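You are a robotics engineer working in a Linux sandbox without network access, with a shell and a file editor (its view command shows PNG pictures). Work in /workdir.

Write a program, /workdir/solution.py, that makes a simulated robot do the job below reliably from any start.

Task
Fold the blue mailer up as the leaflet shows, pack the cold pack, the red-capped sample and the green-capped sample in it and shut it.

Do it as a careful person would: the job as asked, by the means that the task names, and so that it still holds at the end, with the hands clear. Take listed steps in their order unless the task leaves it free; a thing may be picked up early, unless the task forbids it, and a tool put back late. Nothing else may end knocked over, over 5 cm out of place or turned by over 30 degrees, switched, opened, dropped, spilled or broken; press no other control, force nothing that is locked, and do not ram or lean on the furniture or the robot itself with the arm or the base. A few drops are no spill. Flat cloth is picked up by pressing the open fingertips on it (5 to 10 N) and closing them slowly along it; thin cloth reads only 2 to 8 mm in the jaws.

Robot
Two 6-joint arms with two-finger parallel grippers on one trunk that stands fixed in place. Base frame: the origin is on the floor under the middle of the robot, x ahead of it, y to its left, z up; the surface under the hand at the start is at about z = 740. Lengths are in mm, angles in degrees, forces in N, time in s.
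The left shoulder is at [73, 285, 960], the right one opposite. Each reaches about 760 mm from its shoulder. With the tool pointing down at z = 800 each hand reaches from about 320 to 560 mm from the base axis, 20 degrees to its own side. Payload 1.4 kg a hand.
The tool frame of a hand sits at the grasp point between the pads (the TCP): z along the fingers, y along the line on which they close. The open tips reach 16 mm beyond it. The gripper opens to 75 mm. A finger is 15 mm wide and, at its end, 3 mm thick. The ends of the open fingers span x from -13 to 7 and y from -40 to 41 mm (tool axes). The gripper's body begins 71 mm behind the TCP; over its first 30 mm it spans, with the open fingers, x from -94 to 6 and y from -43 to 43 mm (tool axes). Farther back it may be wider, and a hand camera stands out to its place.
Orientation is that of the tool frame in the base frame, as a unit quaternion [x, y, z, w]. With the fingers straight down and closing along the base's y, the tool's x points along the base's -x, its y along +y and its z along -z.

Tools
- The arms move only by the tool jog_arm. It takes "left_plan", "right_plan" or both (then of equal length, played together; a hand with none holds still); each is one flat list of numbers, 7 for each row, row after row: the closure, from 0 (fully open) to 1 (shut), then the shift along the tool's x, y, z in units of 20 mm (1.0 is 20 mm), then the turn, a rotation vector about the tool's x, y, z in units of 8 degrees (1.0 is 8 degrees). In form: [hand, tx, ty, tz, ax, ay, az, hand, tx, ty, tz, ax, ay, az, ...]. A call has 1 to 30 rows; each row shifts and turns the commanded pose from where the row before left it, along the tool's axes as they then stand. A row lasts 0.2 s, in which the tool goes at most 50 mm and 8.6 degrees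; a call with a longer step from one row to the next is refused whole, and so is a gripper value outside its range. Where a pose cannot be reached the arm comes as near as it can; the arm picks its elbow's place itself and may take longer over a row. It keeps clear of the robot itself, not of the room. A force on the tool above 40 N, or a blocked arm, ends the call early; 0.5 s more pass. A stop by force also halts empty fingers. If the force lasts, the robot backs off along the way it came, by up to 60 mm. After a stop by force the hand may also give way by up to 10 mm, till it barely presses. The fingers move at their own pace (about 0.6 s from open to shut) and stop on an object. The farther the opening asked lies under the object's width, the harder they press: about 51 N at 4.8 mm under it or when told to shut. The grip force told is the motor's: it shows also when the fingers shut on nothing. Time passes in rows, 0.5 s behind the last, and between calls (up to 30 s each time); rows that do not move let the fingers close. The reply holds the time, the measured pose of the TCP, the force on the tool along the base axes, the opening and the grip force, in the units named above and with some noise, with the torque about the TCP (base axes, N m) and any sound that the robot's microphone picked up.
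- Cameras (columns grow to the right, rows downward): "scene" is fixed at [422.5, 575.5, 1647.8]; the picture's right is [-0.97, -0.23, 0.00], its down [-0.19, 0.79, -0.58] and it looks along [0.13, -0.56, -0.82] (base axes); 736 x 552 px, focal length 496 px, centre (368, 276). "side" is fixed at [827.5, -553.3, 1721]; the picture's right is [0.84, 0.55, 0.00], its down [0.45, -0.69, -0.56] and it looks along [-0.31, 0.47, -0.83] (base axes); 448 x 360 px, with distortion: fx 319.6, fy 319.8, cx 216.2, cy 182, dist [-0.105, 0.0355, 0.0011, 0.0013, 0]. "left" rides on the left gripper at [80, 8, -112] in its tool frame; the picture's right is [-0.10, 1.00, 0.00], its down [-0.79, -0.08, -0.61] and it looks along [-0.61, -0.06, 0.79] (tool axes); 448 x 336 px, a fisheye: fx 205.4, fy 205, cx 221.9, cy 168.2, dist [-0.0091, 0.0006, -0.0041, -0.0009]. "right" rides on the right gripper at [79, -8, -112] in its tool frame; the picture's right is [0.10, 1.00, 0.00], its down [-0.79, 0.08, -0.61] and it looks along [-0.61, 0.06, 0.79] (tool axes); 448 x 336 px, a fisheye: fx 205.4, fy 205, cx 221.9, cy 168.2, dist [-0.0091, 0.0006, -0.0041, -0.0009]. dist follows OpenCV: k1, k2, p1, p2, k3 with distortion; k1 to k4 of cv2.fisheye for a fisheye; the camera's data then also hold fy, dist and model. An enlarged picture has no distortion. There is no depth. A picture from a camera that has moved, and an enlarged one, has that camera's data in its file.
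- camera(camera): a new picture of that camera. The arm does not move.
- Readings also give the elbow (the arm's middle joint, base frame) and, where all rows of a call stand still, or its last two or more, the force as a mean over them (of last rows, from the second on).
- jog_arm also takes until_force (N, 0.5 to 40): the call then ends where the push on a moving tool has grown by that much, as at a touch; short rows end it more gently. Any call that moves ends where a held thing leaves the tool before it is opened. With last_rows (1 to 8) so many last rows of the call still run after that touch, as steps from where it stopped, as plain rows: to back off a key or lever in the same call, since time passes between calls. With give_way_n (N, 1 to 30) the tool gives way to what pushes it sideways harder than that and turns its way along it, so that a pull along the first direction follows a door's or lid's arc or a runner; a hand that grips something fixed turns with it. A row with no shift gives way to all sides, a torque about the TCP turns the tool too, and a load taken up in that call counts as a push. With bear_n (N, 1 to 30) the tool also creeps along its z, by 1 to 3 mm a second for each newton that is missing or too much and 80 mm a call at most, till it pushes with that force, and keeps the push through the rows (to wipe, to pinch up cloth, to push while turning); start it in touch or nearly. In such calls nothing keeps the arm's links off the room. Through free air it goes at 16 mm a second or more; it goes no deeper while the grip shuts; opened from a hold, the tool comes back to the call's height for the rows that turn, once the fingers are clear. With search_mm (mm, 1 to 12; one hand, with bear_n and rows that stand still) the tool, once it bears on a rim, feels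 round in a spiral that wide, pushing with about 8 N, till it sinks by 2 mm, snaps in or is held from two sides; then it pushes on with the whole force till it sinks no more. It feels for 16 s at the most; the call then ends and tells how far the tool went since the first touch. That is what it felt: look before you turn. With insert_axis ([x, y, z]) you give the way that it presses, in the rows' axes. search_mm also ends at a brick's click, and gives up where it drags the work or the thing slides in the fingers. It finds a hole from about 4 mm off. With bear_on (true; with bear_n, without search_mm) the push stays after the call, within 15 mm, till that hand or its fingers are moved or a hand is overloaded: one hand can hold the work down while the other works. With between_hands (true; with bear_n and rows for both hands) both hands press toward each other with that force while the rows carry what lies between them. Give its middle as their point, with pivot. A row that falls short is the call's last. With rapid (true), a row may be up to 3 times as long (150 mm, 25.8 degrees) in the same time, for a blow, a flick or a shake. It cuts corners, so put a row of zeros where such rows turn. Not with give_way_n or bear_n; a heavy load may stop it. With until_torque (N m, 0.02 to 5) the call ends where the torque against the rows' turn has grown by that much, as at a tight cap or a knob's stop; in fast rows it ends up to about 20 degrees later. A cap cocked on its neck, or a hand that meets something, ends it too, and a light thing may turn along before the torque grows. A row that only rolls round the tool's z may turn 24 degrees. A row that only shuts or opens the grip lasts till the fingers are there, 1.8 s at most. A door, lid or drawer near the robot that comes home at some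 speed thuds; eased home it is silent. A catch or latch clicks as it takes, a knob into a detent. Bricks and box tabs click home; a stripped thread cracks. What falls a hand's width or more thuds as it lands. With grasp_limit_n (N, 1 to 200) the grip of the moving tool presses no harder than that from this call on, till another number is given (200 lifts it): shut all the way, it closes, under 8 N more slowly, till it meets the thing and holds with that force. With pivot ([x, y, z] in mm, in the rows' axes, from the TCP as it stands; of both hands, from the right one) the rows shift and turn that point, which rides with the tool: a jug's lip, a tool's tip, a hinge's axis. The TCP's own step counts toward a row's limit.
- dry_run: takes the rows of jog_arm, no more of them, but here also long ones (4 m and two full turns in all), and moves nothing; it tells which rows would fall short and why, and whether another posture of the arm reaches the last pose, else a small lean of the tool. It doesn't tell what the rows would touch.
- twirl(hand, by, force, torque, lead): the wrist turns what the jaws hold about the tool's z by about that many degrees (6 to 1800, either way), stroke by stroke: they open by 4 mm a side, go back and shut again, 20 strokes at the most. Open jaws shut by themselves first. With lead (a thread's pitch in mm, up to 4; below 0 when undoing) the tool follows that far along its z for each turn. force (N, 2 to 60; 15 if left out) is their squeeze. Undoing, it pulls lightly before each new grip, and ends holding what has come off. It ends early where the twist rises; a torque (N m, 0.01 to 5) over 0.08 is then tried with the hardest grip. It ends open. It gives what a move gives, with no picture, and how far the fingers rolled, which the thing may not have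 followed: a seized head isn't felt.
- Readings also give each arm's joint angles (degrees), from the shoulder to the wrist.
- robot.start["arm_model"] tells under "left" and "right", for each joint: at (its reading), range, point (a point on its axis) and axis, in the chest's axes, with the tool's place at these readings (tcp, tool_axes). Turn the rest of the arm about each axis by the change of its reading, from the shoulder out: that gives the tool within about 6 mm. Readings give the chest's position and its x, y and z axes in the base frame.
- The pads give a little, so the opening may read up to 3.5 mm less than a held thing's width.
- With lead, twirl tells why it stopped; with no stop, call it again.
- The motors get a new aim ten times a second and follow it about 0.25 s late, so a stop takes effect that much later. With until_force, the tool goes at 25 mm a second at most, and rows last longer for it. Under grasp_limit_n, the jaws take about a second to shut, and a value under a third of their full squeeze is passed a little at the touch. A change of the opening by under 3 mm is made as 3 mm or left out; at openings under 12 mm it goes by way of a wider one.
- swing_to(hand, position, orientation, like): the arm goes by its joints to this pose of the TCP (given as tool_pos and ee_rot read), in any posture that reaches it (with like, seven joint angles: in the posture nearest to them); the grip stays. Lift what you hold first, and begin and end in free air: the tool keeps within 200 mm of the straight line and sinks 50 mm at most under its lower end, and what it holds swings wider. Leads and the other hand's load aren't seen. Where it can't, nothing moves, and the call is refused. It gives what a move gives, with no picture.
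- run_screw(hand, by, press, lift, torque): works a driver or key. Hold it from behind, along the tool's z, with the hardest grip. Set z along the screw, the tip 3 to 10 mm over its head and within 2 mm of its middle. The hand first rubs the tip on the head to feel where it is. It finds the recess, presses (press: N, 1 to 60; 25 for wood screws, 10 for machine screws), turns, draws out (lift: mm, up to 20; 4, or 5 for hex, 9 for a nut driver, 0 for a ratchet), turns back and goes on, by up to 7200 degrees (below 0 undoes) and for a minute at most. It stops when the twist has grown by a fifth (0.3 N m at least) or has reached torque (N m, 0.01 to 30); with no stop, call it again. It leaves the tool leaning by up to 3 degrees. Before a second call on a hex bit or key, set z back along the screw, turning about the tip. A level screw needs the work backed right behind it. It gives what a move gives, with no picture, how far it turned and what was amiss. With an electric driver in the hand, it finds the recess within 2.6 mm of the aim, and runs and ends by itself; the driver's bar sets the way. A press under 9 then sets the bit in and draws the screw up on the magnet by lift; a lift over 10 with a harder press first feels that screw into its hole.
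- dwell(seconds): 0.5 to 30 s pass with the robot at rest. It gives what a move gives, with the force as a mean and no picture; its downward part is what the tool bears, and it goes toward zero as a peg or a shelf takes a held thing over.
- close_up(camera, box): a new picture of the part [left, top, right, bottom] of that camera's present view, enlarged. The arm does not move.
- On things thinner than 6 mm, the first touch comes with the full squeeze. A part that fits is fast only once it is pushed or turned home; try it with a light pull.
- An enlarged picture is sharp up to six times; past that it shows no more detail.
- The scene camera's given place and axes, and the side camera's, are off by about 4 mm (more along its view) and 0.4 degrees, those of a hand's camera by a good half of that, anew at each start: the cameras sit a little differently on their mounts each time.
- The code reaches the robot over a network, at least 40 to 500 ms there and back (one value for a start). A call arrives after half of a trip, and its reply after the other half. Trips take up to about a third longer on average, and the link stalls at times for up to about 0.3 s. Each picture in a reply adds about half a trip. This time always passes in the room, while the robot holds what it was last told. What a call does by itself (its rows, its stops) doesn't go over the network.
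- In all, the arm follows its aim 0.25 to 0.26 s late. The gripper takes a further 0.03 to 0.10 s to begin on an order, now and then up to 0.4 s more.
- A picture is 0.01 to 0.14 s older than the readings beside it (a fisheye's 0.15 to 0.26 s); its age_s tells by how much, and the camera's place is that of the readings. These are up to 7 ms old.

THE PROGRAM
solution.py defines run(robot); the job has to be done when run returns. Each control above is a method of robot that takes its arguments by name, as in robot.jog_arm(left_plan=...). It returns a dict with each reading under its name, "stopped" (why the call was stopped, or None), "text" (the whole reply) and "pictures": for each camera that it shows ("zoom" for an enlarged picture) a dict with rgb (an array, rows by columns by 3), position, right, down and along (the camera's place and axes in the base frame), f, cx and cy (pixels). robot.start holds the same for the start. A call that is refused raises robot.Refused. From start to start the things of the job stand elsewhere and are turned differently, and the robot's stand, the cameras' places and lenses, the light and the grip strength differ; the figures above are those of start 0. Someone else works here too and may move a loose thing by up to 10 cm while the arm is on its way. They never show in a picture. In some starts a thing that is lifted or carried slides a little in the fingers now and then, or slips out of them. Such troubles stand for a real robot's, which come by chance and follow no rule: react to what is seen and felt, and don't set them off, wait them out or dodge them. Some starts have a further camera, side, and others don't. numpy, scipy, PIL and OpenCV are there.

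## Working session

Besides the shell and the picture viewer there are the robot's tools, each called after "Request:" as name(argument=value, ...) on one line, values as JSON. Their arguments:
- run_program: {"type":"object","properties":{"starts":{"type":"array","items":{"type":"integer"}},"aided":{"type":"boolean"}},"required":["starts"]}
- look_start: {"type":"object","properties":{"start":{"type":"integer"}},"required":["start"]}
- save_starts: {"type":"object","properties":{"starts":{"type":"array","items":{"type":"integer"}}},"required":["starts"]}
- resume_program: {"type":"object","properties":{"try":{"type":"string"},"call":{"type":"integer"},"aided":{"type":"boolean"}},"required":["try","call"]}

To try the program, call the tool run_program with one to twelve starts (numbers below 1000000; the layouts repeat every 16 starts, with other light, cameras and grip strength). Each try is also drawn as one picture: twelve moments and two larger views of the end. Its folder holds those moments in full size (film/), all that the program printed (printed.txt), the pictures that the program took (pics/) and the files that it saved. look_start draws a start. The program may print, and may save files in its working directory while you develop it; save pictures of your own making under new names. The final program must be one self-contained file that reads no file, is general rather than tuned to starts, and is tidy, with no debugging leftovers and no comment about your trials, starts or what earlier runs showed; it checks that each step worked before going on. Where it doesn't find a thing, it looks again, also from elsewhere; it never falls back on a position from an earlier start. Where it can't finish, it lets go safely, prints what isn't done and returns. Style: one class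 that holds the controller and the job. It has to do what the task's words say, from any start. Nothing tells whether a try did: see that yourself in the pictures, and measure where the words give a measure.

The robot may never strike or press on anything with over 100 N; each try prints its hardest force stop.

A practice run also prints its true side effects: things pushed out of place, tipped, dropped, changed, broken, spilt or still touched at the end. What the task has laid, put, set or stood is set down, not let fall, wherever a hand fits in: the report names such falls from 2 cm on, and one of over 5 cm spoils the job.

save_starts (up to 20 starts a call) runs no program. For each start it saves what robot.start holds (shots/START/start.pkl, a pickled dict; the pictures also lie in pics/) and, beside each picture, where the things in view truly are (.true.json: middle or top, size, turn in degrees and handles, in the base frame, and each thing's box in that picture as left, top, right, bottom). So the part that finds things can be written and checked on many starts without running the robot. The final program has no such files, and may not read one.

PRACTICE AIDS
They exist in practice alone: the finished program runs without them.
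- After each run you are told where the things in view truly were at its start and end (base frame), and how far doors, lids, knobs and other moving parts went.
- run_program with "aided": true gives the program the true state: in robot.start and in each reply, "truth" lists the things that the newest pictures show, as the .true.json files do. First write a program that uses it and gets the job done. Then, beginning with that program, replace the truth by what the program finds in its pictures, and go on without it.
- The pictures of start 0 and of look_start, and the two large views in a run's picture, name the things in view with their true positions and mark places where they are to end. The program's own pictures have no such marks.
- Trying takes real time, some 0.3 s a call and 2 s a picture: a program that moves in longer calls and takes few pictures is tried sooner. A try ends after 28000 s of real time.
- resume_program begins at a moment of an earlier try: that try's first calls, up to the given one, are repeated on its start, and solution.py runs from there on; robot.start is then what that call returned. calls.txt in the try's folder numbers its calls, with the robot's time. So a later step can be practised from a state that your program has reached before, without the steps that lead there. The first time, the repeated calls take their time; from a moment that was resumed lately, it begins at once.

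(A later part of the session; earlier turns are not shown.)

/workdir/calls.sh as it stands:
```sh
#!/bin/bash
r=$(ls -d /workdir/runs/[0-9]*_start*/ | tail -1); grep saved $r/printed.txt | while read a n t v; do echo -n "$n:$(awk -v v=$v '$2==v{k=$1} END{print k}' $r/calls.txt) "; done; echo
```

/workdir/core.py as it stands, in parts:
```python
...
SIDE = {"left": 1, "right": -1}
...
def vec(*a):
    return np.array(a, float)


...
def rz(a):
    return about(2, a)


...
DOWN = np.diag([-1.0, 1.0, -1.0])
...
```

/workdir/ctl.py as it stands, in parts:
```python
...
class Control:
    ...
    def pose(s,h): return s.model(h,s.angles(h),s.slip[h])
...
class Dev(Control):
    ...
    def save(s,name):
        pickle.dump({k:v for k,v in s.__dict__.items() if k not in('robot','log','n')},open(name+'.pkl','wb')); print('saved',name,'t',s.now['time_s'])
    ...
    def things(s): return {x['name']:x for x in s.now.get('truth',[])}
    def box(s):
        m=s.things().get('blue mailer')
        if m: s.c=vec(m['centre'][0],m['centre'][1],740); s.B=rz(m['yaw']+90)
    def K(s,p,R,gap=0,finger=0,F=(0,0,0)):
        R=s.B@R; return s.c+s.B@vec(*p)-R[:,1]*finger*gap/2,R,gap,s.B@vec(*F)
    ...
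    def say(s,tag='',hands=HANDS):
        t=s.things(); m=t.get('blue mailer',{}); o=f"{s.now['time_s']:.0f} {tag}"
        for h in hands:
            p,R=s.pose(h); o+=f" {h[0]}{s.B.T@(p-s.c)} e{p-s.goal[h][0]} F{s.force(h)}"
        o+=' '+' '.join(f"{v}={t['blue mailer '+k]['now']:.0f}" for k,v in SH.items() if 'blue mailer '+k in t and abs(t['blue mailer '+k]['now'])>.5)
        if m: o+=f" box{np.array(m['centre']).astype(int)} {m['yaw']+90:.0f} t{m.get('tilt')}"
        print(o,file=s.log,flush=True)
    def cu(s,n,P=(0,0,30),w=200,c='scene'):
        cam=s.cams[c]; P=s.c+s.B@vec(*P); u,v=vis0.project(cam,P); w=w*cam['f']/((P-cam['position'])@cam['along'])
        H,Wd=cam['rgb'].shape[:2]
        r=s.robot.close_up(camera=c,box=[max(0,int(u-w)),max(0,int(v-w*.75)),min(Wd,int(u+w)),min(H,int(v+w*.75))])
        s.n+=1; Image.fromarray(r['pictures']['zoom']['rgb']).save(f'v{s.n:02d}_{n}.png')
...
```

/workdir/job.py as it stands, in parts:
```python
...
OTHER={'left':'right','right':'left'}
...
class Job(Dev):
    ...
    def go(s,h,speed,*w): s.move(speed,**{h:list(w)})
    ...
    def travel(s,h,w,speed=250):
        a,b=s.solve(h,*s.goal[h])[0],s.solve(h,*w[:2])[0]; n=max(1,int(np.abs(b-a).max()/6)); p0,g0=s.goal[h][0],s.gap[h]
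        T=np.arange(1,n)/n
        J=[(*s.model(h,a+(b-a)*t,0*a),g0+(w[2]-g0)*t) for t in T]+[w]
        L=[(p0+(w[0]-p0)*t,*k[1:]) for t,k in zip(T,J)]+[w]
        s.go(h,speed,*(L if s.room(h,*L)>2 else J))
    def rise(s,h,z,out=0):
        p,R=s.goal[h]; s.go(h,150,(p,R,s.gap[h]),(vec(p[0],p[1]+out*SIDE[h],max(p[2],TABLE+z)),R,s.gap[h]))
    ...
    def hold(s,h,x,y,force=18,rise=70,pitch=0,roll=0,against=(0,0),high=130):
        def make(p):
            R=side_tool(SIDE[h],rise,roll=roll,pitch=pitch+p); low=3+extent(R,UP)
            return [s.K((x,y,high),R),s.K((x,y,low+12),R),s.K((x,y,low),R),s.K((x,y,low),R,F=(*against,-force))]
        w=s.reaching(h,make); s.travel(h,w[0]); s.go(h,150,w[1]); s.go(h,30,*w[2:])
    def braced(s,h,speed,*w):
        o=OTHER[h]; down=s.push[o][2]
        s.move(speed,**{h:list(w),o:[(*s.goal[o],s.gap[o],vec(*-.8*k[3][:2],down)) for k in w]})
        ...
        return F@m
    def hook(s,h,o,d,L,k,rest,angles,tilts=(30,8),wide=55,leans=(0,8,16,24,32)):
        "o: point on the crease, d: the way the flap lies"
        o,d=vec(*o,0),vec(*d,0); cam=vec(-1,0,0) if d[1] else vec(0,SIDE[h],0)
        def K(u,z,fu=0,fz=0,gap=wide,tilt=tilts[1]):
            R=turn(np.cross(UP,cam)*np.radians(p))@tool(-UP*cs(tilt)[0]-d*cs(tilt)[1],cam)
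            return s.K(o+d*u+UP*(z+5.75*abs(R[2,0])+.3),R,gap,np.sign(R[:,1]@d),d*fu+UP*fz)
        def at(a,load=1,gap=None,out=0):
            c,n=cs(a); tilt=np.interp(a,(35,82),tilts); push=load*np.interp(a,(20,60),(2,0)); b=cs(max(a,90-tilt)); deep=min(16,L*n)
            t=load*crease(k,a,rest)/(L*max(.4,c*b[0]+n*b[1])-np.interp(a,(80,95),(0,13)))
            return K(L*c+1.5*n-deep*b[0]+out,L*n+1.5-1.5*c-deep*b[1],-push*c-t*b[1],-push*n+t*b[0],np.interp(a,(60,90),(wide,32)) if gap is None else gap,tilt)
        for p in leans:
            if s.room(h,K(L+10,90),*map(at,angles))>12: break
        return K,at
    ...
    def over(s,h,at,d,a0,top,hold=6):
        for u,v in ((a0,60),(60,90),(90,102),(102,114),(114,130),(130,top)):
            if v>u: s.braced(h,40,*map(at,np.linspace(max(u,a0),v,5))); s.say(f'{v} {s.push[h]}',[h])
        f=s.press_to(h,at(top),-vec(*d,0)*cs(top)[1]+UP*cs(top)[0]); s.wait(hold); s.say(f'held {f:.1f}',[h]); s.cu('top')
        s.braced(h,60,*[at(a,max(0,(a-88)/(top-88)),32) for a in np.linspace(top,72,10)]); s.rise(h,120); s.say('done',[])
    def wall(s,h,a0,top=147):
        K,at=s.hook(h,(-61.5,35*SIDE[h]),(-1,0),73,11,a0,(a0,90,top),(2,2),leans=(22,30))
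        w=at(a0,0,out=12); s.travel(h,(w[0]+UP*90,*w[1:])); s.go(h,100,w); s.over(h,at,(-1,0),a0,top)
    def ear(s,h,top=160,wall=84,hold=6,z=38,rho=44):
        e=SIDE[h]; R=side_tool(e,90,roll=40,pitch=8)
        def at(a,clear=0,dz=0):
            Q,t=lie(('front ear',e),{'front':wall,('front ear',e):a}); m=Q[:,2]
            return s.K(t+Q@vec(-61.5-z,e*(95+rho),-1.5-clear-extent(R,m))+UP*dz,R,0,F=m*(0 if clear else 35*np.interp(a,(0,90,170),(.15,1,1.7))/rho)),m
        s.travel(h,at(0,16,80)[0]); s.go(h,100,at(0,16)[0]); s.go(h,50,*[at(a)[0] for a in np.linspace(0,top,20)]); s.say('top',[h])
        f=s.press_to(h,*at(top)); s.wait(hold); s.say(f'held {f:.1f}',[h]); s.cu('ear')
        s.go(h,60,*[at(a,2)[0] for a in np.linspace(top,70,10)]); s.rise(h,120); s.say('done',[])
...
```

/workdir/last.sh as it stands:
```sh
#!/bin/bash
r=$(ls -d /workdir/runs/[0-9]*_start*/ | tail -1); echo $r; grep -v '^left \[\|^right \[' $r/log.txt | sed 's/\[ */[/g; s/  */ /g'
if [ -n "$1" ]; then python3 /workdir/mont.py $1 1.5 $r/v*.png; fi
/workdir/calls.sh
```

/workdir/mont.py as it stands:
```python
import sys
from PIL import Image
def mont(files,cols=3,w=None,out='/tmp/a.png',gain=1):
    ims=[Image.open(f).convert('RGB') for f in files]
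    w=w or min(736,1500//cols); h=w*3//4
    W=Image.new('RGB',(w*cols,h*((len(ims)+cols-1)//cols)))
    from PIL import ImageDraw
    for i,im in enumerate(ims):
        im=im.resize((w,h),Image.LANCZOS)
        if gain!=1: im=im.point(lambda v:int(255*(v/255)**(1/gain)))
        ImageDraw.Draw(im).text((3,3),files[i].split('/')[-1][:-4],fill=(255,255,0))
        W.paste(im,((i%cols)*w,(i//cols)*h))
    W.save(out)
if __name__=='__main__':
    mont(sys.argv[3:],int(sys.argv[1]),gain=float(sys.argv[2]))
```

View /tmp/a.png

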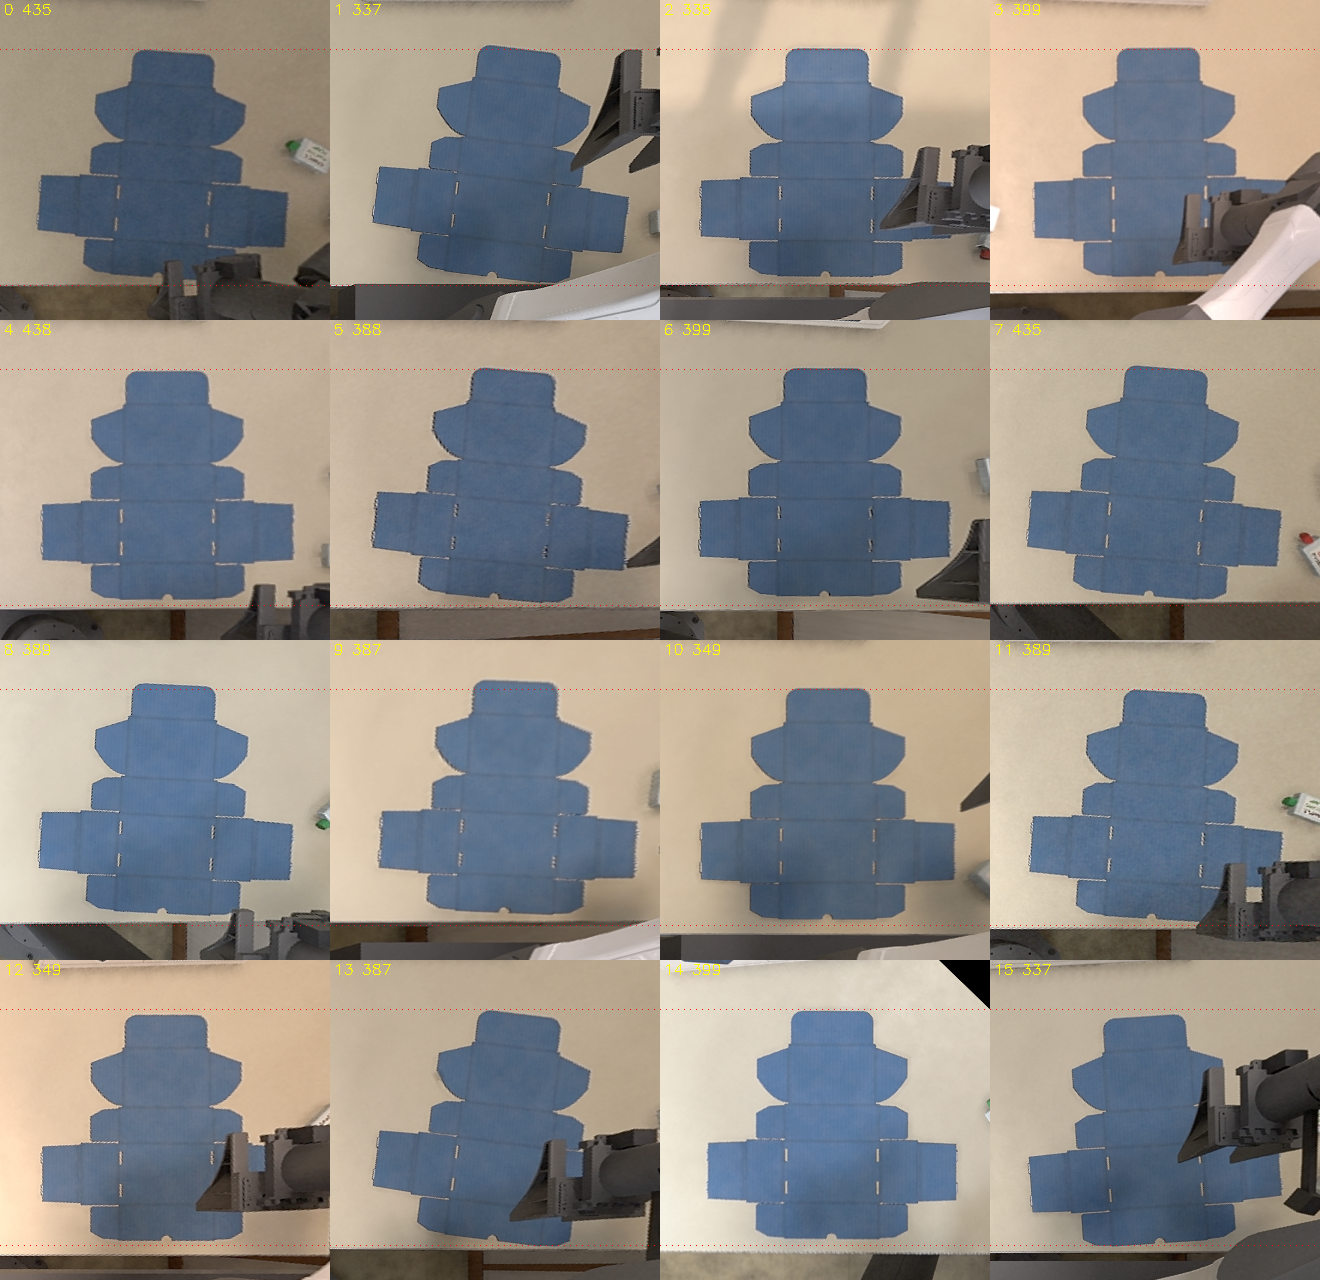

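```bash
cd /workdir; python3 - <<'E'
s=open('job.py').read()
s=s.replace("wide=55,leans=(0,8,16,24,32)):","wide=55,leans=(0,8,16,24,32),sunk=0,grab=2):")
s=s.replace("push=load*np.interp(a,(20,60),(2,0))","push=load*np.interp(a,(20,60),(grab,0))").replace("deep=min(16,L*n)\n","deep=min(16,L*n+sunk)\n")
a=s.index("    def wall("); b=s.index("    def ear(")
s=s[:a]+'''    def drag(s,h,d):
        p,R=s.goal[h]; F=s.push[h]; p0=s.pose(h)[0]; d=vec(*d,0); pull=d/np.linalg.norm(d)*-F[2]*.4
        s.go(h,40,(p,R,0,F+pull),(p+d,R,0,F+pull),(p+d,R,0,F)); s.c=s.c+(s.pose(h)[0]-p0)*(1,1,0); s.say(f'dragged {s.c}',[h])
    def wall(s,h,edge,top=147):
        e=SIDE[h]; o=OTHER[h]; s.hold(o,25,-35*e,10,rise=58,roll=10)
        s.drag(o,(edge-9-s.K((-134.4,35*e,0),DOWN)[0][0],0)); s.go(o,60,(*s.goal[o],0,vec(0,0,-15))); print(s.now[o+'_force'],file=s.log); s.save('s1')
        K,at=s.hook(h,(-61.5,35*e),(-1,0),73,8.5,0,(0,90,top),(-12,2),leans=(22,30),sunk=12,grab=4)
        w=at(0,0,out=9); s.travel(h,(w[0]+UP*100,*w[1:])); s.go(h,100,w); s.braced(h,20,at(0,0),at(0)); s.say('in',[h]); s.over(h,at,(-1,0),0,top)
'''+s[b:]
s=s.replace("((a0,60),(60,90),(90,102),(102,114),(114,130),(130,top))","((a0,20),(20,60),(60,90),(90,120),(120,top))").replace("s.say(f'{v} {s.push[h]}',[h])","s.say(f\"{v} {s.push[h]} {s.now[OTHER[h]+'_force']}\",[h])")
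open('job.py','w').write(s)
E
cat > solution.py <<'E'
import sys; sys.path.insert(0,'/workdir')
from job import *
def run(robot):
    s=Job(robot,load='/workdir/runs/037_start6/s0.pkl'); K=s.K
    try:
        s.rise('right',130)
        s.wall('left',239); s.save('s3')
        s.ear('left'); s.cu('done'); s.save('s4')
    except Trouble as e: print(e)
E
```

```text
(no output)
```

Request:
resume_program(try="037_start6", call=4, aided=true)

```text
start 6: the program ran to its end; ended at 82 s after 31 calls; force stops 0; side effects: lab box is still touched; picture: runs/048_start6/film.png
truly, at the start (base frame, mm): blue mailer middle [399.0, 61.0, 741.0], turned -90.0 degrees; cold pack middle [406.0, 515.0, 748.0], turned 102.0 degrees; blue mailer inside top [403.0, 61.0, 743.0], turned -90.0 degrees; red-capped sample middle [334.0, -288.0, 748.0], turned -31.0 degrees; green-capped sample middle [502.0, -273.0, 748.0], turned -165.0 degrees; blue mailer left front ear middle [302.0, 184.0, 741.0], turned to -0.0 degrees (shut 90.0, open 0.0); blue mailer right front ear middle [302.0, -62.0, 741.0], turned to -0.0 degrees (shut 90.0, open 0.0); blue mailer front wall middle [301.0, 61.0, 741.0], turned to 0.0 degrees (shut 90.0, open 0.0); blue mailer left outer wall middle [399.0, 196.0, 741.0], turned to 0.0 degrees (shut 90.0, open 0.0); blue mailer left wall top middle [399.0, 236.0, 741.0], turned to 0.0 degrees (shut 90.0, open 0.0); blue mailer right outer wall middle [399.0, -74.0, 741.0], turned to 0.0 degrees (shut 90.0, open 0.0); blue mailer right wall top middle [399.0, -114.0, 741.0], turned to 0.0 degrees (shut 90.0, open 0.0); blue mailer left inner wall middle [399.0, 275.0, 741.0], turned to 0.0 degrees (shut 90.0, open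 0.0); blue mailer right inner wall middle [399.0, -153.0, 741.0], turned to 0.0 degrees (shut 90.0, open 0.0); blue mailer left back ear middle [496.0, 184.0, 741.0], turned to 0.0 degrees (shut 90.0, open 0.0); blue mailer back wall middle [497.0, 61.0, 741.0], turned to -0.0 degrees (shut 90.0, open 0.0)
truly, at the end (base frame, mm): blue mailer middle [380.0, 64.0, 741.0], turned -91.0 degrees; cold pack middle [406.0, 515.0, 748.0], turned 102.0 degrees; blue mailer inside top [384.0, 64.0, 743.0], turned -91.0 degrees; red-capped sample middle [334.0, -288.0, 748.0], turned -31.0 degrees; green-capped sample middle [502.0, -273.0, 748.0], turned -165.0 degrees; blue mailer right outer wall middle [377.0, -71.0, 741.0], turned to 0.0 degrees (shut 90.0, open 0.0); blue mailer back wall middle [478.0, 62.0, 741.0], turned to 0.0 degrees (shut 90.0, open 0.0); blue mailer right back ear middle [474.0, -61.0, 742.0], turned to 0.0 degrees (shut 90.0, open 0.0); blue mailer right wall top middle [376.0, -111.0, 742.0], turned to -0.0 degrees (shut 90.0, open 0.0); blue mailer front wall middle [282.0, 66.0, 742.0], turned to 0.0 degrees (shut 90.0, open 0.0); blue mailer right front ear middle [281.0, -57.0, 742.0], turned to 0.0 degrees (shut 90.0, open 0.0); blue mailer left outer wall middle [382.0, 199.0, 741.0], turned to 0.0 degrees (shut 90.0, open 0.0); blue mailer left front ear middle [286.0, 188.0, 742.0], turned to 0.0 degrees (shut 90.0, open 0.0); blue mailer left wall top middle [383.0, 239.0, 742.0], turned to -0.0 degrees (shut 90.0, open 0.0); blue mailer right inner wall middle [375.0, -150.0, 742.0], turned to -0.0 degrees (shut 90.0, open 0.0); blue mailer left inner wall middle [384.0, 278.0, 742.0], turned to -0.0 degrees (shut 90.0, open 0.0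)
truly, parts that move: blue mailer left front ear turns from 90 (shut) to 0 (open) degrees: -0 at the start, -0 to -0 on the way, 0 at the end; blue mailer right front ear turns from 90 (shut) to 0 (open) degrees: -0 at the start, -0 to -0 on the way, 0 at the end; blue mailer front wall turns from 90 (shut) to 0 (open) degrees: 0 at the start, 0 to 0.1 on the way, 0 at the end; blue mailer left outer wall turns from 90 (shut) to 0 (open) degrees: 0 at the start, 0 to 0 on the way, 0 at the end; blue mailer left wall top turns from 90 (shut) to 0 (open) degrees: 0 at the start, 0 to 0 on the way, -0 at the end; blue mailer right outer wall turns from 90 (shut) to 0 (open) degrees: 0 at the start, 0 to 0 on the way, 0 at the end; blue mailer right wall top turns from 90 (shut) to 0 (open) degrees: 0 at the start, 0 to 0 on the way, -0 at the end; blue mailer left inner wall turns from 90 (shut) to 0 (open) degrees: 0 at the start, 0 to 0 on the way, -0 at the end
saved s1 t 20.2
saved s3 t 53.1
saved s4 t 81.4
```

```bash
cd /workdir; ./last.sh 3
```

```text
/workdir/runs/048_start6/
19 dragged [375.2 60.7 740. ] r[24.4 -38.8 0.1] e[10.2 -4.1 -4.4] F[-0.4 -0.4 -7.2] box[380 64 741] -1 t0
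[-0.4, 0.6, 17.3]
28 in l[-117.9 34.7 8.4] e[-7.8 1.9 23. ] F[6.3 -4.3 -13.4] box[380 64 741] -1 t0
30 20 [6.9 0. -2. ] [6.3, -2.2, 16.4] l[-60.1 23.1 13.1] e[46.9 -9.8 6.5] F[1.7 -0.1 0. ] box[380 64 741] -1 t0
33 60 [3.7 0. -0.3] [-1.3, -1.3, 12.4] l[-46.3 28.4 53.7] e[26.9 -5.8 5.2] F[-0.2 1.4 3.1] box[380 64 741] -1 t0
35 90 [5. 0. 0.] [3.1, -2.3, 15.5] l[-8. 27.5 73.7] e[39. -7.8 12.3] F[0.9 -0.1 -1. ] box[380 64 741] -1 t0
37 120 [6. 0. -3.5] [5.9, -1.2, 14.9] l[19.8 33.8 60.9] e[38.1 -1.4 6.3] F[0.2 0.4 0.2] box[380 64 741] -1 t0
 hands 33 fing/body cmd 85 fing/body
38 147 [4.6 0. -7.1] [4.1, -0.8, 13.5] l[20.1 41.1 30.3] e[18.6 5.9 -6.5] F[-0.2 0.5 1.3] box[380 64 741] -1 t0
 hands 33 fing/body cmd 90 fing/wrist
 hands 33 fing/body cmd 87 fing/wrist
 hands 33 fing/body cmd 87 fing/wrist
48 held 2.4 l[8.2 36.1 36.3] e[6.7 0.9 -0.5] F[-1. 0.3 3.9] box[380 64 741] -1 t0
 hands 33 fing/body cmd 86 fing/body
53 done box[380 64 741] -1 t0
69 top l[-56.2 56.8 40. ] e[-12.8 0.6 -1.6] F[0.3 0.1 -1.3] box[380 64 741] -1 t0
76 held -0.5 l[-41.9 55.1 42.4] e[1.5 -1.2 0.8] F[0.7 1.3 5. ] box[380 64 741] -1 t0
81 done box[380 64 741] -1 t0
s1:10 s3:25 s4:34 
```

```bash
cd /workdir; python3 - <<'E'
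s=open('ctl.py').read()
s=s.replace("""        if m: s.c=vec(m['centre'][0],m['centre'][1],740); s.B=rz(m['yaw']+90)
""","""        if not m: return
        t=s.things(); P=[(0,0)]; Q=[m['centre'][:2]]
        for k,p in (('front wall',(-61.5,0)),('back wall',(61.5,0)),('left outer wall',(0,98.3)),('right outer wall',(0,-98.3))):
            if 'blue mailer '+k in t: P.append(p); Q.append(t['blue mailer '+k]['pivot'][:2])
        P,Q=np.array(P)@(1,1j),np.array(Q)@(1,1j); w=((Q-Q.mean())*(P-P.mean()).conj()).sum()+3000*np.exp(1j*np.radians(m['yaw']+90)); w/=abs(w); c=Q.mean()-w*P.mean()
        s.c=vec(c.real,c.imag,740); s.B=rz(np.degrees(np.angle(w)))
""")
open('ctl.py','w').write(s)
s=open('job.py').read()
s=s.replace("push=load*np.interp(a,(20,60),(grab,0))","push=load*np.interp(a,(0,40,80),(grab,grab*.75,0))")
s=s.replace("/(L*max(.4,c*b[0]+n*b[1])-np.interp(a,(80,95),(0,13)))","/(L-np.interp(a,(80,95),(0,13)))").replace("-push*c-t*b[1],-push*n+t*b[0]","-push*c-t*n,-push*n+t*c")
a=s.index("    def drag("); b=s.index("        K,at=s.hook(h,(-61.5,35*e)")
s=s[:a]+'''    def drag(s,h,d):
        p,R=s.goal[h]; F=s.push[h]; d=vec(*d,0); pull=d/np.linalg.norm(d)*-F[2]*.6
        s.go(h,40,(p,R,0,F+pull),(p+d,R,0,F+pull),(p+d,R,0,F)); s.box(); s.say(f"dragged {s.c} {s.now[h+'_force']}",[h])
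    def wall(s,h,edge,top=147):
        e=SIDE[h]; o=OTHER[h]; s.hold(o,25,-35*e,10,rise=58,roll=10)
        for _ in range(4):
            d=edge-9-s.K((-134.4,35*e,0),DOWN)[0][0]
            if abs(d)<3: break
            s.drag(o,(d,0))
        s.go(o,60,(*s.goal[o],0,vec(0,0,-15))); s.save('s1')
'''+s[b:]
open('job.py','w').write(s)
E
```

```text
(no output)
```

Request:
resume_program(try="037_start6", call=4, aided=true)

```text
start 6: the program ran to its end; ended at 88 s after 34 calls; force stops 0; side effects: lab box is still touched; picture: runs/049_start6/film.png
truly, at the start (base frame, mm): blue mailer middle [399.0, 61.0, 741.0], turned -90.0 degrees; cold pack middle [406.0, 515.0, 748.0], turned 102.0 degrees; blue mailer inside top [403.0, 61.0, 743.0], turned -90.0 degrees; red-capped sample middle [334.0, -288.0, 748.0], turned -31.0 degrees; green-capped sample middle [502.0, -273.0, 748.0], turned -165.0 degrees; blue mailer left front ear middle [302.0, 184.0, 741.0], turned to -0.0 degrees (shut 90.0, open 0.0); blue mailer right front ear middle [302.0, -62.0, 741.0], turned to -0.0 degrees (shut 90.0, open 0.0); blue mailer front wall middle [301.0, 61.0, 741.0], turned to 0.0 degrees (shut 90.0, open 0.0); blue mailer left outer wall middle [399.0, 196.0, 741.0], turned to 0.0 degrees (shut 90.0, open 0.0); blue mailer left wall top middle [399.0, 236.0, 741.0], turned to 0.0 degrees (shut 90.0, open 0.0); blue mailer right outer wall middle [399.0, -74.0, 741.0], turned to 0.0 degrees (shut 90.0, open 0.0); blue mailer right wall top middle [399.0, -114.0, 741.0], turned to 0.0 degrees (shut 90.0, open 0.0); blue mailer left inner wall middle [399.0, 275.0, 741.0], turned to 0.0 degrees (shut 90.0, open 0.0); blue mailer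 right inner wall middle [399.0, -153.0, 741.0], turned to 0.0 degrees (shut 90.0, open 0.0); blue mailer left back ear middle [496.0, 184.0, 741.0], turned to 0.0 degrees (shut 90.0, open 0.0); blue mailer back wall middle [497.0, 61.0, 741.0], turned to -0.0 degrees (shut 90.0, open 0.0)
truly, at the end (base frame, mm): blue mailer middle [361.0, 67.0, 741.0], turned -92.0 degrees; cold pack middle [406.0, 515.0, 748.0], turned 102.0 degrees; blue mailer inside top [365.0, 66.0, 743.0], turned -92.0 degrees; red-capped sample middle [334.0, -288.0, 748.0], turned -31.0 degrees; green-capped sample middle [502.0, -273.0, 748.0], turned -165.0 degrees; blue mailer right outer wall middle [357.0, -68.0, 741.0], turned to 0.0 degrees (shut 90.0, open 0.0); blue mailer back wall middle [459.0, 64.0, 741.0], turned to 0.0 degrees (shut 90.0, open 0.0); blue mailer right back ear middle [454.0, -59.0, 742.0], turned to 0.0 degrees (shut 90.0, open 0.0); blue mailer right wall top middle [356.0, -108.0, 742.0], turned to -0.0 degrees (shut 90.0, open 0.0); blue mailer front wall middle [264.0, 70.0, 742.0], turned to 0.0 degrees (shut 90.0, open 0.0); blue mailer right front ear middle [261.0, -53.0, 742.0], turned to 0.0 degrees (shut 90.0, open 0.0); blue mailer left outer wall middle [365.0, 201.0, 742.0], turned to 0.0 degrees (shut 90.0, open 0.0); blue mailer left wall top middle [367.0, 241.0, 742.0], turned to -0.0 degrees (shut 90.0, open 0.0); blue mailer left front ear middle [268.0, 192.0, 742.0], turned to 0.0 degrees (shut 90.0, open 0.0); blue mailer right inner wall middle [355.0, -147.0, 742.0], turned to -0.0 degrees (shut 90.0, open 0.0); blue mailer left inner wall middle [368.0, 281.0, 742.0], turned to -0.0 degrees (shut 90.0, open 0.0)
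truly, parts that move: blue mailer left front ear turns from 90 (shut) to 0 (open) degrees: -0 at the start, -0 to -0 on the way, 0 at the end; blue mailer right front ear turns from 90 (shut) to 0 (open) degrees: -0 at the start, -0 to -0 on the way, 0 at the end; blue mailer front wall turns from 90 (shut) to 0 (open) degrees: 0 at the start, 0 to 0.1 on the way, 0 at the end; blue mailer left outer wall turns from 90 (shut) to 0 (open) degrees: 0 at the start, 0 to 0.1 on the way, 0 at the end; blue mailer left wall top turns from 90 (shut) to 0 (open) degrees: 0 at the start, 0 to 0 on the way, -0 at the end; blue mailer right outer wall turns from 90 (shut) to 0 (open) degrees: 0 at the start, 0 to 0 on the way, 0 at the end; blue mailer right wall top turns from 90 (shut) to 0 (open) degrees: 0 at the start, 0 to 0 on the way, -0 at the end; blue mailer left inner wall turns from 90 (shut) to 0 (open) degrees: 0 at the start, 0 to 0 on the way, -0 at the end
saved s1 t 22.9
saved s3 t 57.8
saved s4 t 88.0
```

```bash
cd /workdir; ./last.sh 3 | grep -v '^ hands'
```

```text
/workdir/runs/049_start6/
20 dragged [366.7 65.3 740. ] [2.1, 1.4, 8.0] r[22.7 -43.2 0.8] e[-1.2 -4.5 -3.8] F[1. 0.4 -9. ] box[367 65 741] -2 t0
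22 dragged [361.2 66.6 740. ] [-4.8, -1.1, 9.0] r[21.7 -44.1 0.4] e[-4.5 -4.2 -4.2] F[1.1 0.2 -9.5] box[361 67 741] -2 t0
33 in l[-121. 35.9 8.5] e[-10.8 3.3 23.1] F[5.9 -5. -16.9] box[361 67 741] -2 t0
35 20 [3.7 -0.1 0. ] [3.2, -2.4, 17.7] l[-89. 26.2 11.3] e[17.8 -7.2 4.7] F[2. 0.3 1. ] box[361 67 741] -2 t0
37 60 [3.4 -0.1 0.2] [0.3, -2.3, 16.1] l[-45. 25.5 55.4] e[27.9 -9.6 7. ] F[0.2 1.3 4.3] box[361 67 741] -2 t0
39 90 [5. -0.1 0. ] [6.2, -1.0, 17.7] l[-9.2 26.4 72.4] e[37.6 -10. 10.9] F[0.5 0.7 1. ] box[361 67 741] -2 t0
41 120 [6. -0.2 -3.5] [1.4, -1.9, 18.1] l[20.5 32.1 60.2] e[38.7 -4.2 5.6] F[-0.3 1. 1.7] box[361 67 741] -2 t0
43 147 [4.6 -0.1 -7.1] [-2.2, -1.7, 12.4] l[21.7 41.5 29.7] e[20.4 5.7 -7.1] F[-0.5 0.4 1.8] box[361 67 741] -2 t0
52 held 2.4 l[9.2 35.5 36.3] e[7.8 0.1 -0.5] F[-0.9 0.3 3.2] box[361 67 741] -2 t0
58 done box[361 67 741] -2 t0
74 top l[-55.4 58.3 40.7] e[-11.9 2.4 -0.9] F[0.1 -0.5 -3.2] box[361 67 741] -2 t0
83 held 0.3 l[-42.9 54.1 45.1] e[0.5 -2.1 3.5] F[-0.3 -0.3 -0.5] box[361 67 741] -2 t0
88 done box[361 67 741] -2 t0
s1:11 s3:26 s4:37 
```

```bash
cd /workdir
python3 - <<'E'
s=open('job.py').read()
a=s.index("    def wall("); b=s.index("    def ear(")
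s=s[:a]+'''    def wall(s,h,a0,top=147):
        e=SIDE[h]
        K,at=s.hook(h,(-61.5,-24*e),(-1,0),73,8.5,a0,(a0,90,top),(4,2),leans=(30,),grab=2.5)
        w=at(a0,0,out=12); s.travel(h,(w[0]+UP*90,*w[1:])); s.go(h,100,w); s.over(h,at,(-1,0),a0,top)
'''+s[b:]
s=s.replace("((a0,20),(20,60),(60,90),(90,120),(120,top))","((a0,60),(60,90),(90,105),(105,120),(120,135),(135,top))")
open('job.py','w').write(s)
E
cat > solution.py <<'E'
import sys; sys.path.insert(0,'/workdir')
from job import *
def run(robot):
    s=Job(robot,load='/workdir/runs/045_start6/s3.pkl'); K=s.K
    try:
        s.rise('right',30); s.hold('right',20,-84,15,rise=58,roll=10,high=30); s.save('s')
        s.wall('left',17); s.save('s3')
        s.ear('left'); s.cu('done'); s.save('s4')
    except Trouble as e: print(e)
E
```

```text
(no output)
```

Request:
resume_program(try="045_start6", call=43, aided=true)

```text
start 6: the program ran to its end; ended at 159 s after 27 calls; force stops 0; side effects: lab box is still touched; picture: runs/050_start6/film.png
truly, at the start (base frame, mm): blue mailer middle [399.0, 61.0, 741.0], turned -90.0 degrees; cold pack middle [406.0, 515.0, 748.0], turned 102.0 degrees; blue mailer inside top [403.0, 61.0, 743.0], turned -90.0 degrees; red-capped sample middle [334.0, -288.0, 748.0], turned -31.0 degrees; green-capped sample middle [502.0, -273.0, 748.0], turned -165.0 degrees; blue mailer left front ear middle [302.0, 184.0, 741.0], turned to -0.0 degrees (shut 90.0, open 0.0); blue mailer right front ear middle [302.0, -62.0, 741.0], turned to -0.0 degrees (shut 90.0, open 0.0); blue mailer front wall middle [301.0, 61.0, 741.0], turned to 0.0 degrees (shut 90.0, open 0.0); blue mailer left outer wall middle [399.0, 196.0, 741.0], turned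 to 0.0 degrees (shut 90.0, open 0.0); blue mailer left wall top middle [399.0, 236.0, 741.0], turned to 0.0 degrees (shut 90.0, open 0.0); blue mailer right outer wall middle [399.0, -74.0, 741.0], turned to 0.0 degrees (shut 90.0, open 0.0); blue mailer right wall top middle [399.0, -114.0, 741.0], turned to 0.0 degrees (shut 90.0, open 0.0); blue mailer left inner wall middle [399.0, 275.0, 741.0], turned to 0.0 degrees (shut 90.0, open 0.0); blue mailer right inner wall middle [399.0, -153.0, 741.0], turned to 0.0 degrees (shut 90.0, open 0.0); blue mailer left back ear middle [496.0, 184.0, 741.0], turned to 0.0 degrees (shut 90.0, open 0.0); blue mailer back wall middle [497.0, 61.0, 741.0], turned to -0.0 degrees (shut 90.0, open 0.0)
truly, at the end (base frame, mm): blue mailer middle [401.0, 62.0, 741.0], turned -91.0 degrees; cold pack middle [406.0, 515.0, 748.0], turned 102.0 degrees; blue mailer inside top [405.0, 62.0, 743.0], turned -91.0 degrees; red-capped sample middle [334.0, -288.0, 748.0], turned -31.0 degrees; green-capped sample middle [502.0, -273.0, 748.0], turned -165.0 degrees; blue mailer right outer wall middle [399.0, -73.0, 742.0], turned to 0.2 degrees (shut 90.0, open 0.0); blue mailer right wall top middle [398.0, -112.0, 742.0], turned to 0.2 degrees (shut 90.0, open 0.0); blue mailer right back ear middle [496.0, -62.0, 742.0], turned to 1.3 degrees (shut 90.0, open 0.0); blue mailer left front ear middle [354.0, 159.0, 785.0], turned to 88.0 degrees (shut 90.0, open 0.0); blue mailer right front ear middle [322.0, -59.0, 773.0], turned to -5.2 degrees (shut 90.0, open 0.0); blue mailer right inner wall middle [397.0, -152.0, 742.0], turned to -0.0 degrees (shut 90.0, open 0.0); blue mailer back wall middle [499.0, 61.0, 741.0], turned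 to 0.0 degrees (shut 90.0, open 0.0); blue mailer front wall middle [326.0, 64.0, 775.0], turned to 67.7 degrees (shut 90.0, open 0.0); blue mailer left outer wall middle [404.0, 197.0, 742.0], turned to -0.0 degrees (shut 90.0, open 0.0); blue mailer left wall top middle [404.0, 237.0, 742.0], turned to 1.1 degrees (shut 90.0, open 0.0); blue mailer left inner wall middle [405.0, 276.0, 743.0], turned to 1.0 degrees (shut 90.0, open 0.0)
truly, parts that move: blue mailer left front ear turns from 90 (shut) to 0 (open) degrees: -0 at the start, -20.3 to 159.3 on the way, 88 at the end; blue mailer right front ear turns from 90 (shut) to 0 (open) degrees: -0 at the start, -17 to -0 on the way, -5.2 at the end; blue mailer front wall turns from 90 (shut) to 0 (open) degrees: 0 at the start, 0 to 142.8 on the way, 67.7 at the end; blue mailer left outer wall turns from 90 (shut) to 0 (open) degrees: 0 at the start, -3.2 to 0 on the way, -0 at the end; blue mailer left wall top turns from 90 (shut) to 0 (open) degrees: 0 at the start, 0 to 1.2 on the way, 1.1 at the end; blue mailer right outer wall turns from 90 (shut) to 0 (open) degrees: 0 at the start, 0 to 1.1 on the way, 0.2 at the end; blue mailer right wall top turns from 90 (shut) to 0 (open) degrees: 0 at the start, 0 to 0.2 on the way, 0.2 at the end; blue mailer left inner wall turns from 90 (shut) to 0 (open) degrees: 0 at the start, 0 to 1 on the way, 1 at the end
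saved s t 99.8
saved s3 t 130.0
saved s4 t 158.5
```

```bash
cd /workdir; ./last.sh 3
```

```text
/workdir/runs/050_start6/
109 60 [3.1 0. 0.7] [1.6, -2.4, 16.4] l[-71.5 -21.3 50.8] e[-0.4 2. -1.6] F[2.7 0.3 1.9] lfe=11 F=57 box[400 62 741] 0 t0
111 90 [5. 0. 0.] [1.2, -2.2, 16.1] l[-36.3 -22.5 61.2] e[10.7 1.3 -0.9] F[3.1 1.1 1.7] lfe=12 F=97 box[400 62 741] 0 t0
113 105 [5.9 0. -1.6] [3.8, -1.5, 16.6] l[-21.1 -22.2 59.7] e[11.1 1.5 -0.9] F[3.9 1.1 1.3] lfe=12 rbe=1 F=112 lo=-3 ro=1 rw=1 box[401 62 743] -1 t1
115 120 [6. 0. -3.5] [2.1, -3.2, 17.5] l[-6.5 -20.7 52.2] e[11.8 3.1 -3.1] F[3.7 1.1 -0.5] rfe=-1 lfe=3 rbe=1 F=127 lo=-2 ro=1 rw=1 box[401 62 742] -1 t0
117 135 [5.5 0. -5.5] [0.1, -1.6, 16.5] l[1.2 -19.7 45.3] e[7.4 4.1 -1.2] F[3.8 0.2 -3.3] rfe=-3 lfe=-2 rbe=1 F=136 rw=1 box[401 62 741] -1 t0
118 147 [4.6 0. -7.1] [-1.7, -1.1, 14.6] l[4.8 -19.7 40.1] e[3.3 4.1 2.6] F[4.3 -1. -8. ] rfe=-14 lfe=-16 rbe=1 F=142 rw=1 box[401 62 741] -1 t0
125 held 8.4 l[5.4 -19.8 39.4] e[3.9 4. 1.9] F[4.2 -1. -8. ] rfe=-17 lfe=-20 rbe=1 F=143 rw=1 box[401 62 741] -1 t0
130 done rfe=-5 lfe=-5 rbe=1 F=84 rw=1 box[401 62 741] -1 t0
145 top l[-50.5 61.1 40.6] e[-7.1 4.8 -1. ] F[-0.4 -1.3 -2.9] rfe=-5 lfe=159 rbe=1 F=67 lt=1 li=1 box[401 62 741] -1 t0
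154 held 0.3 l[-43.3 58.6 42.3] e[0.1 2.4 0.7] F[0.1 -0.1 1.2] rfe=-5 lfe=152 rbe=1 F=67 lt=1 box[401 62 741] -1 t0
158 done rfe=-5 lfe=88 rbe=1 F=68 lt=1 li=1 box[401 62 741] -1 t0
s:47 s3:59 s4:69 
```

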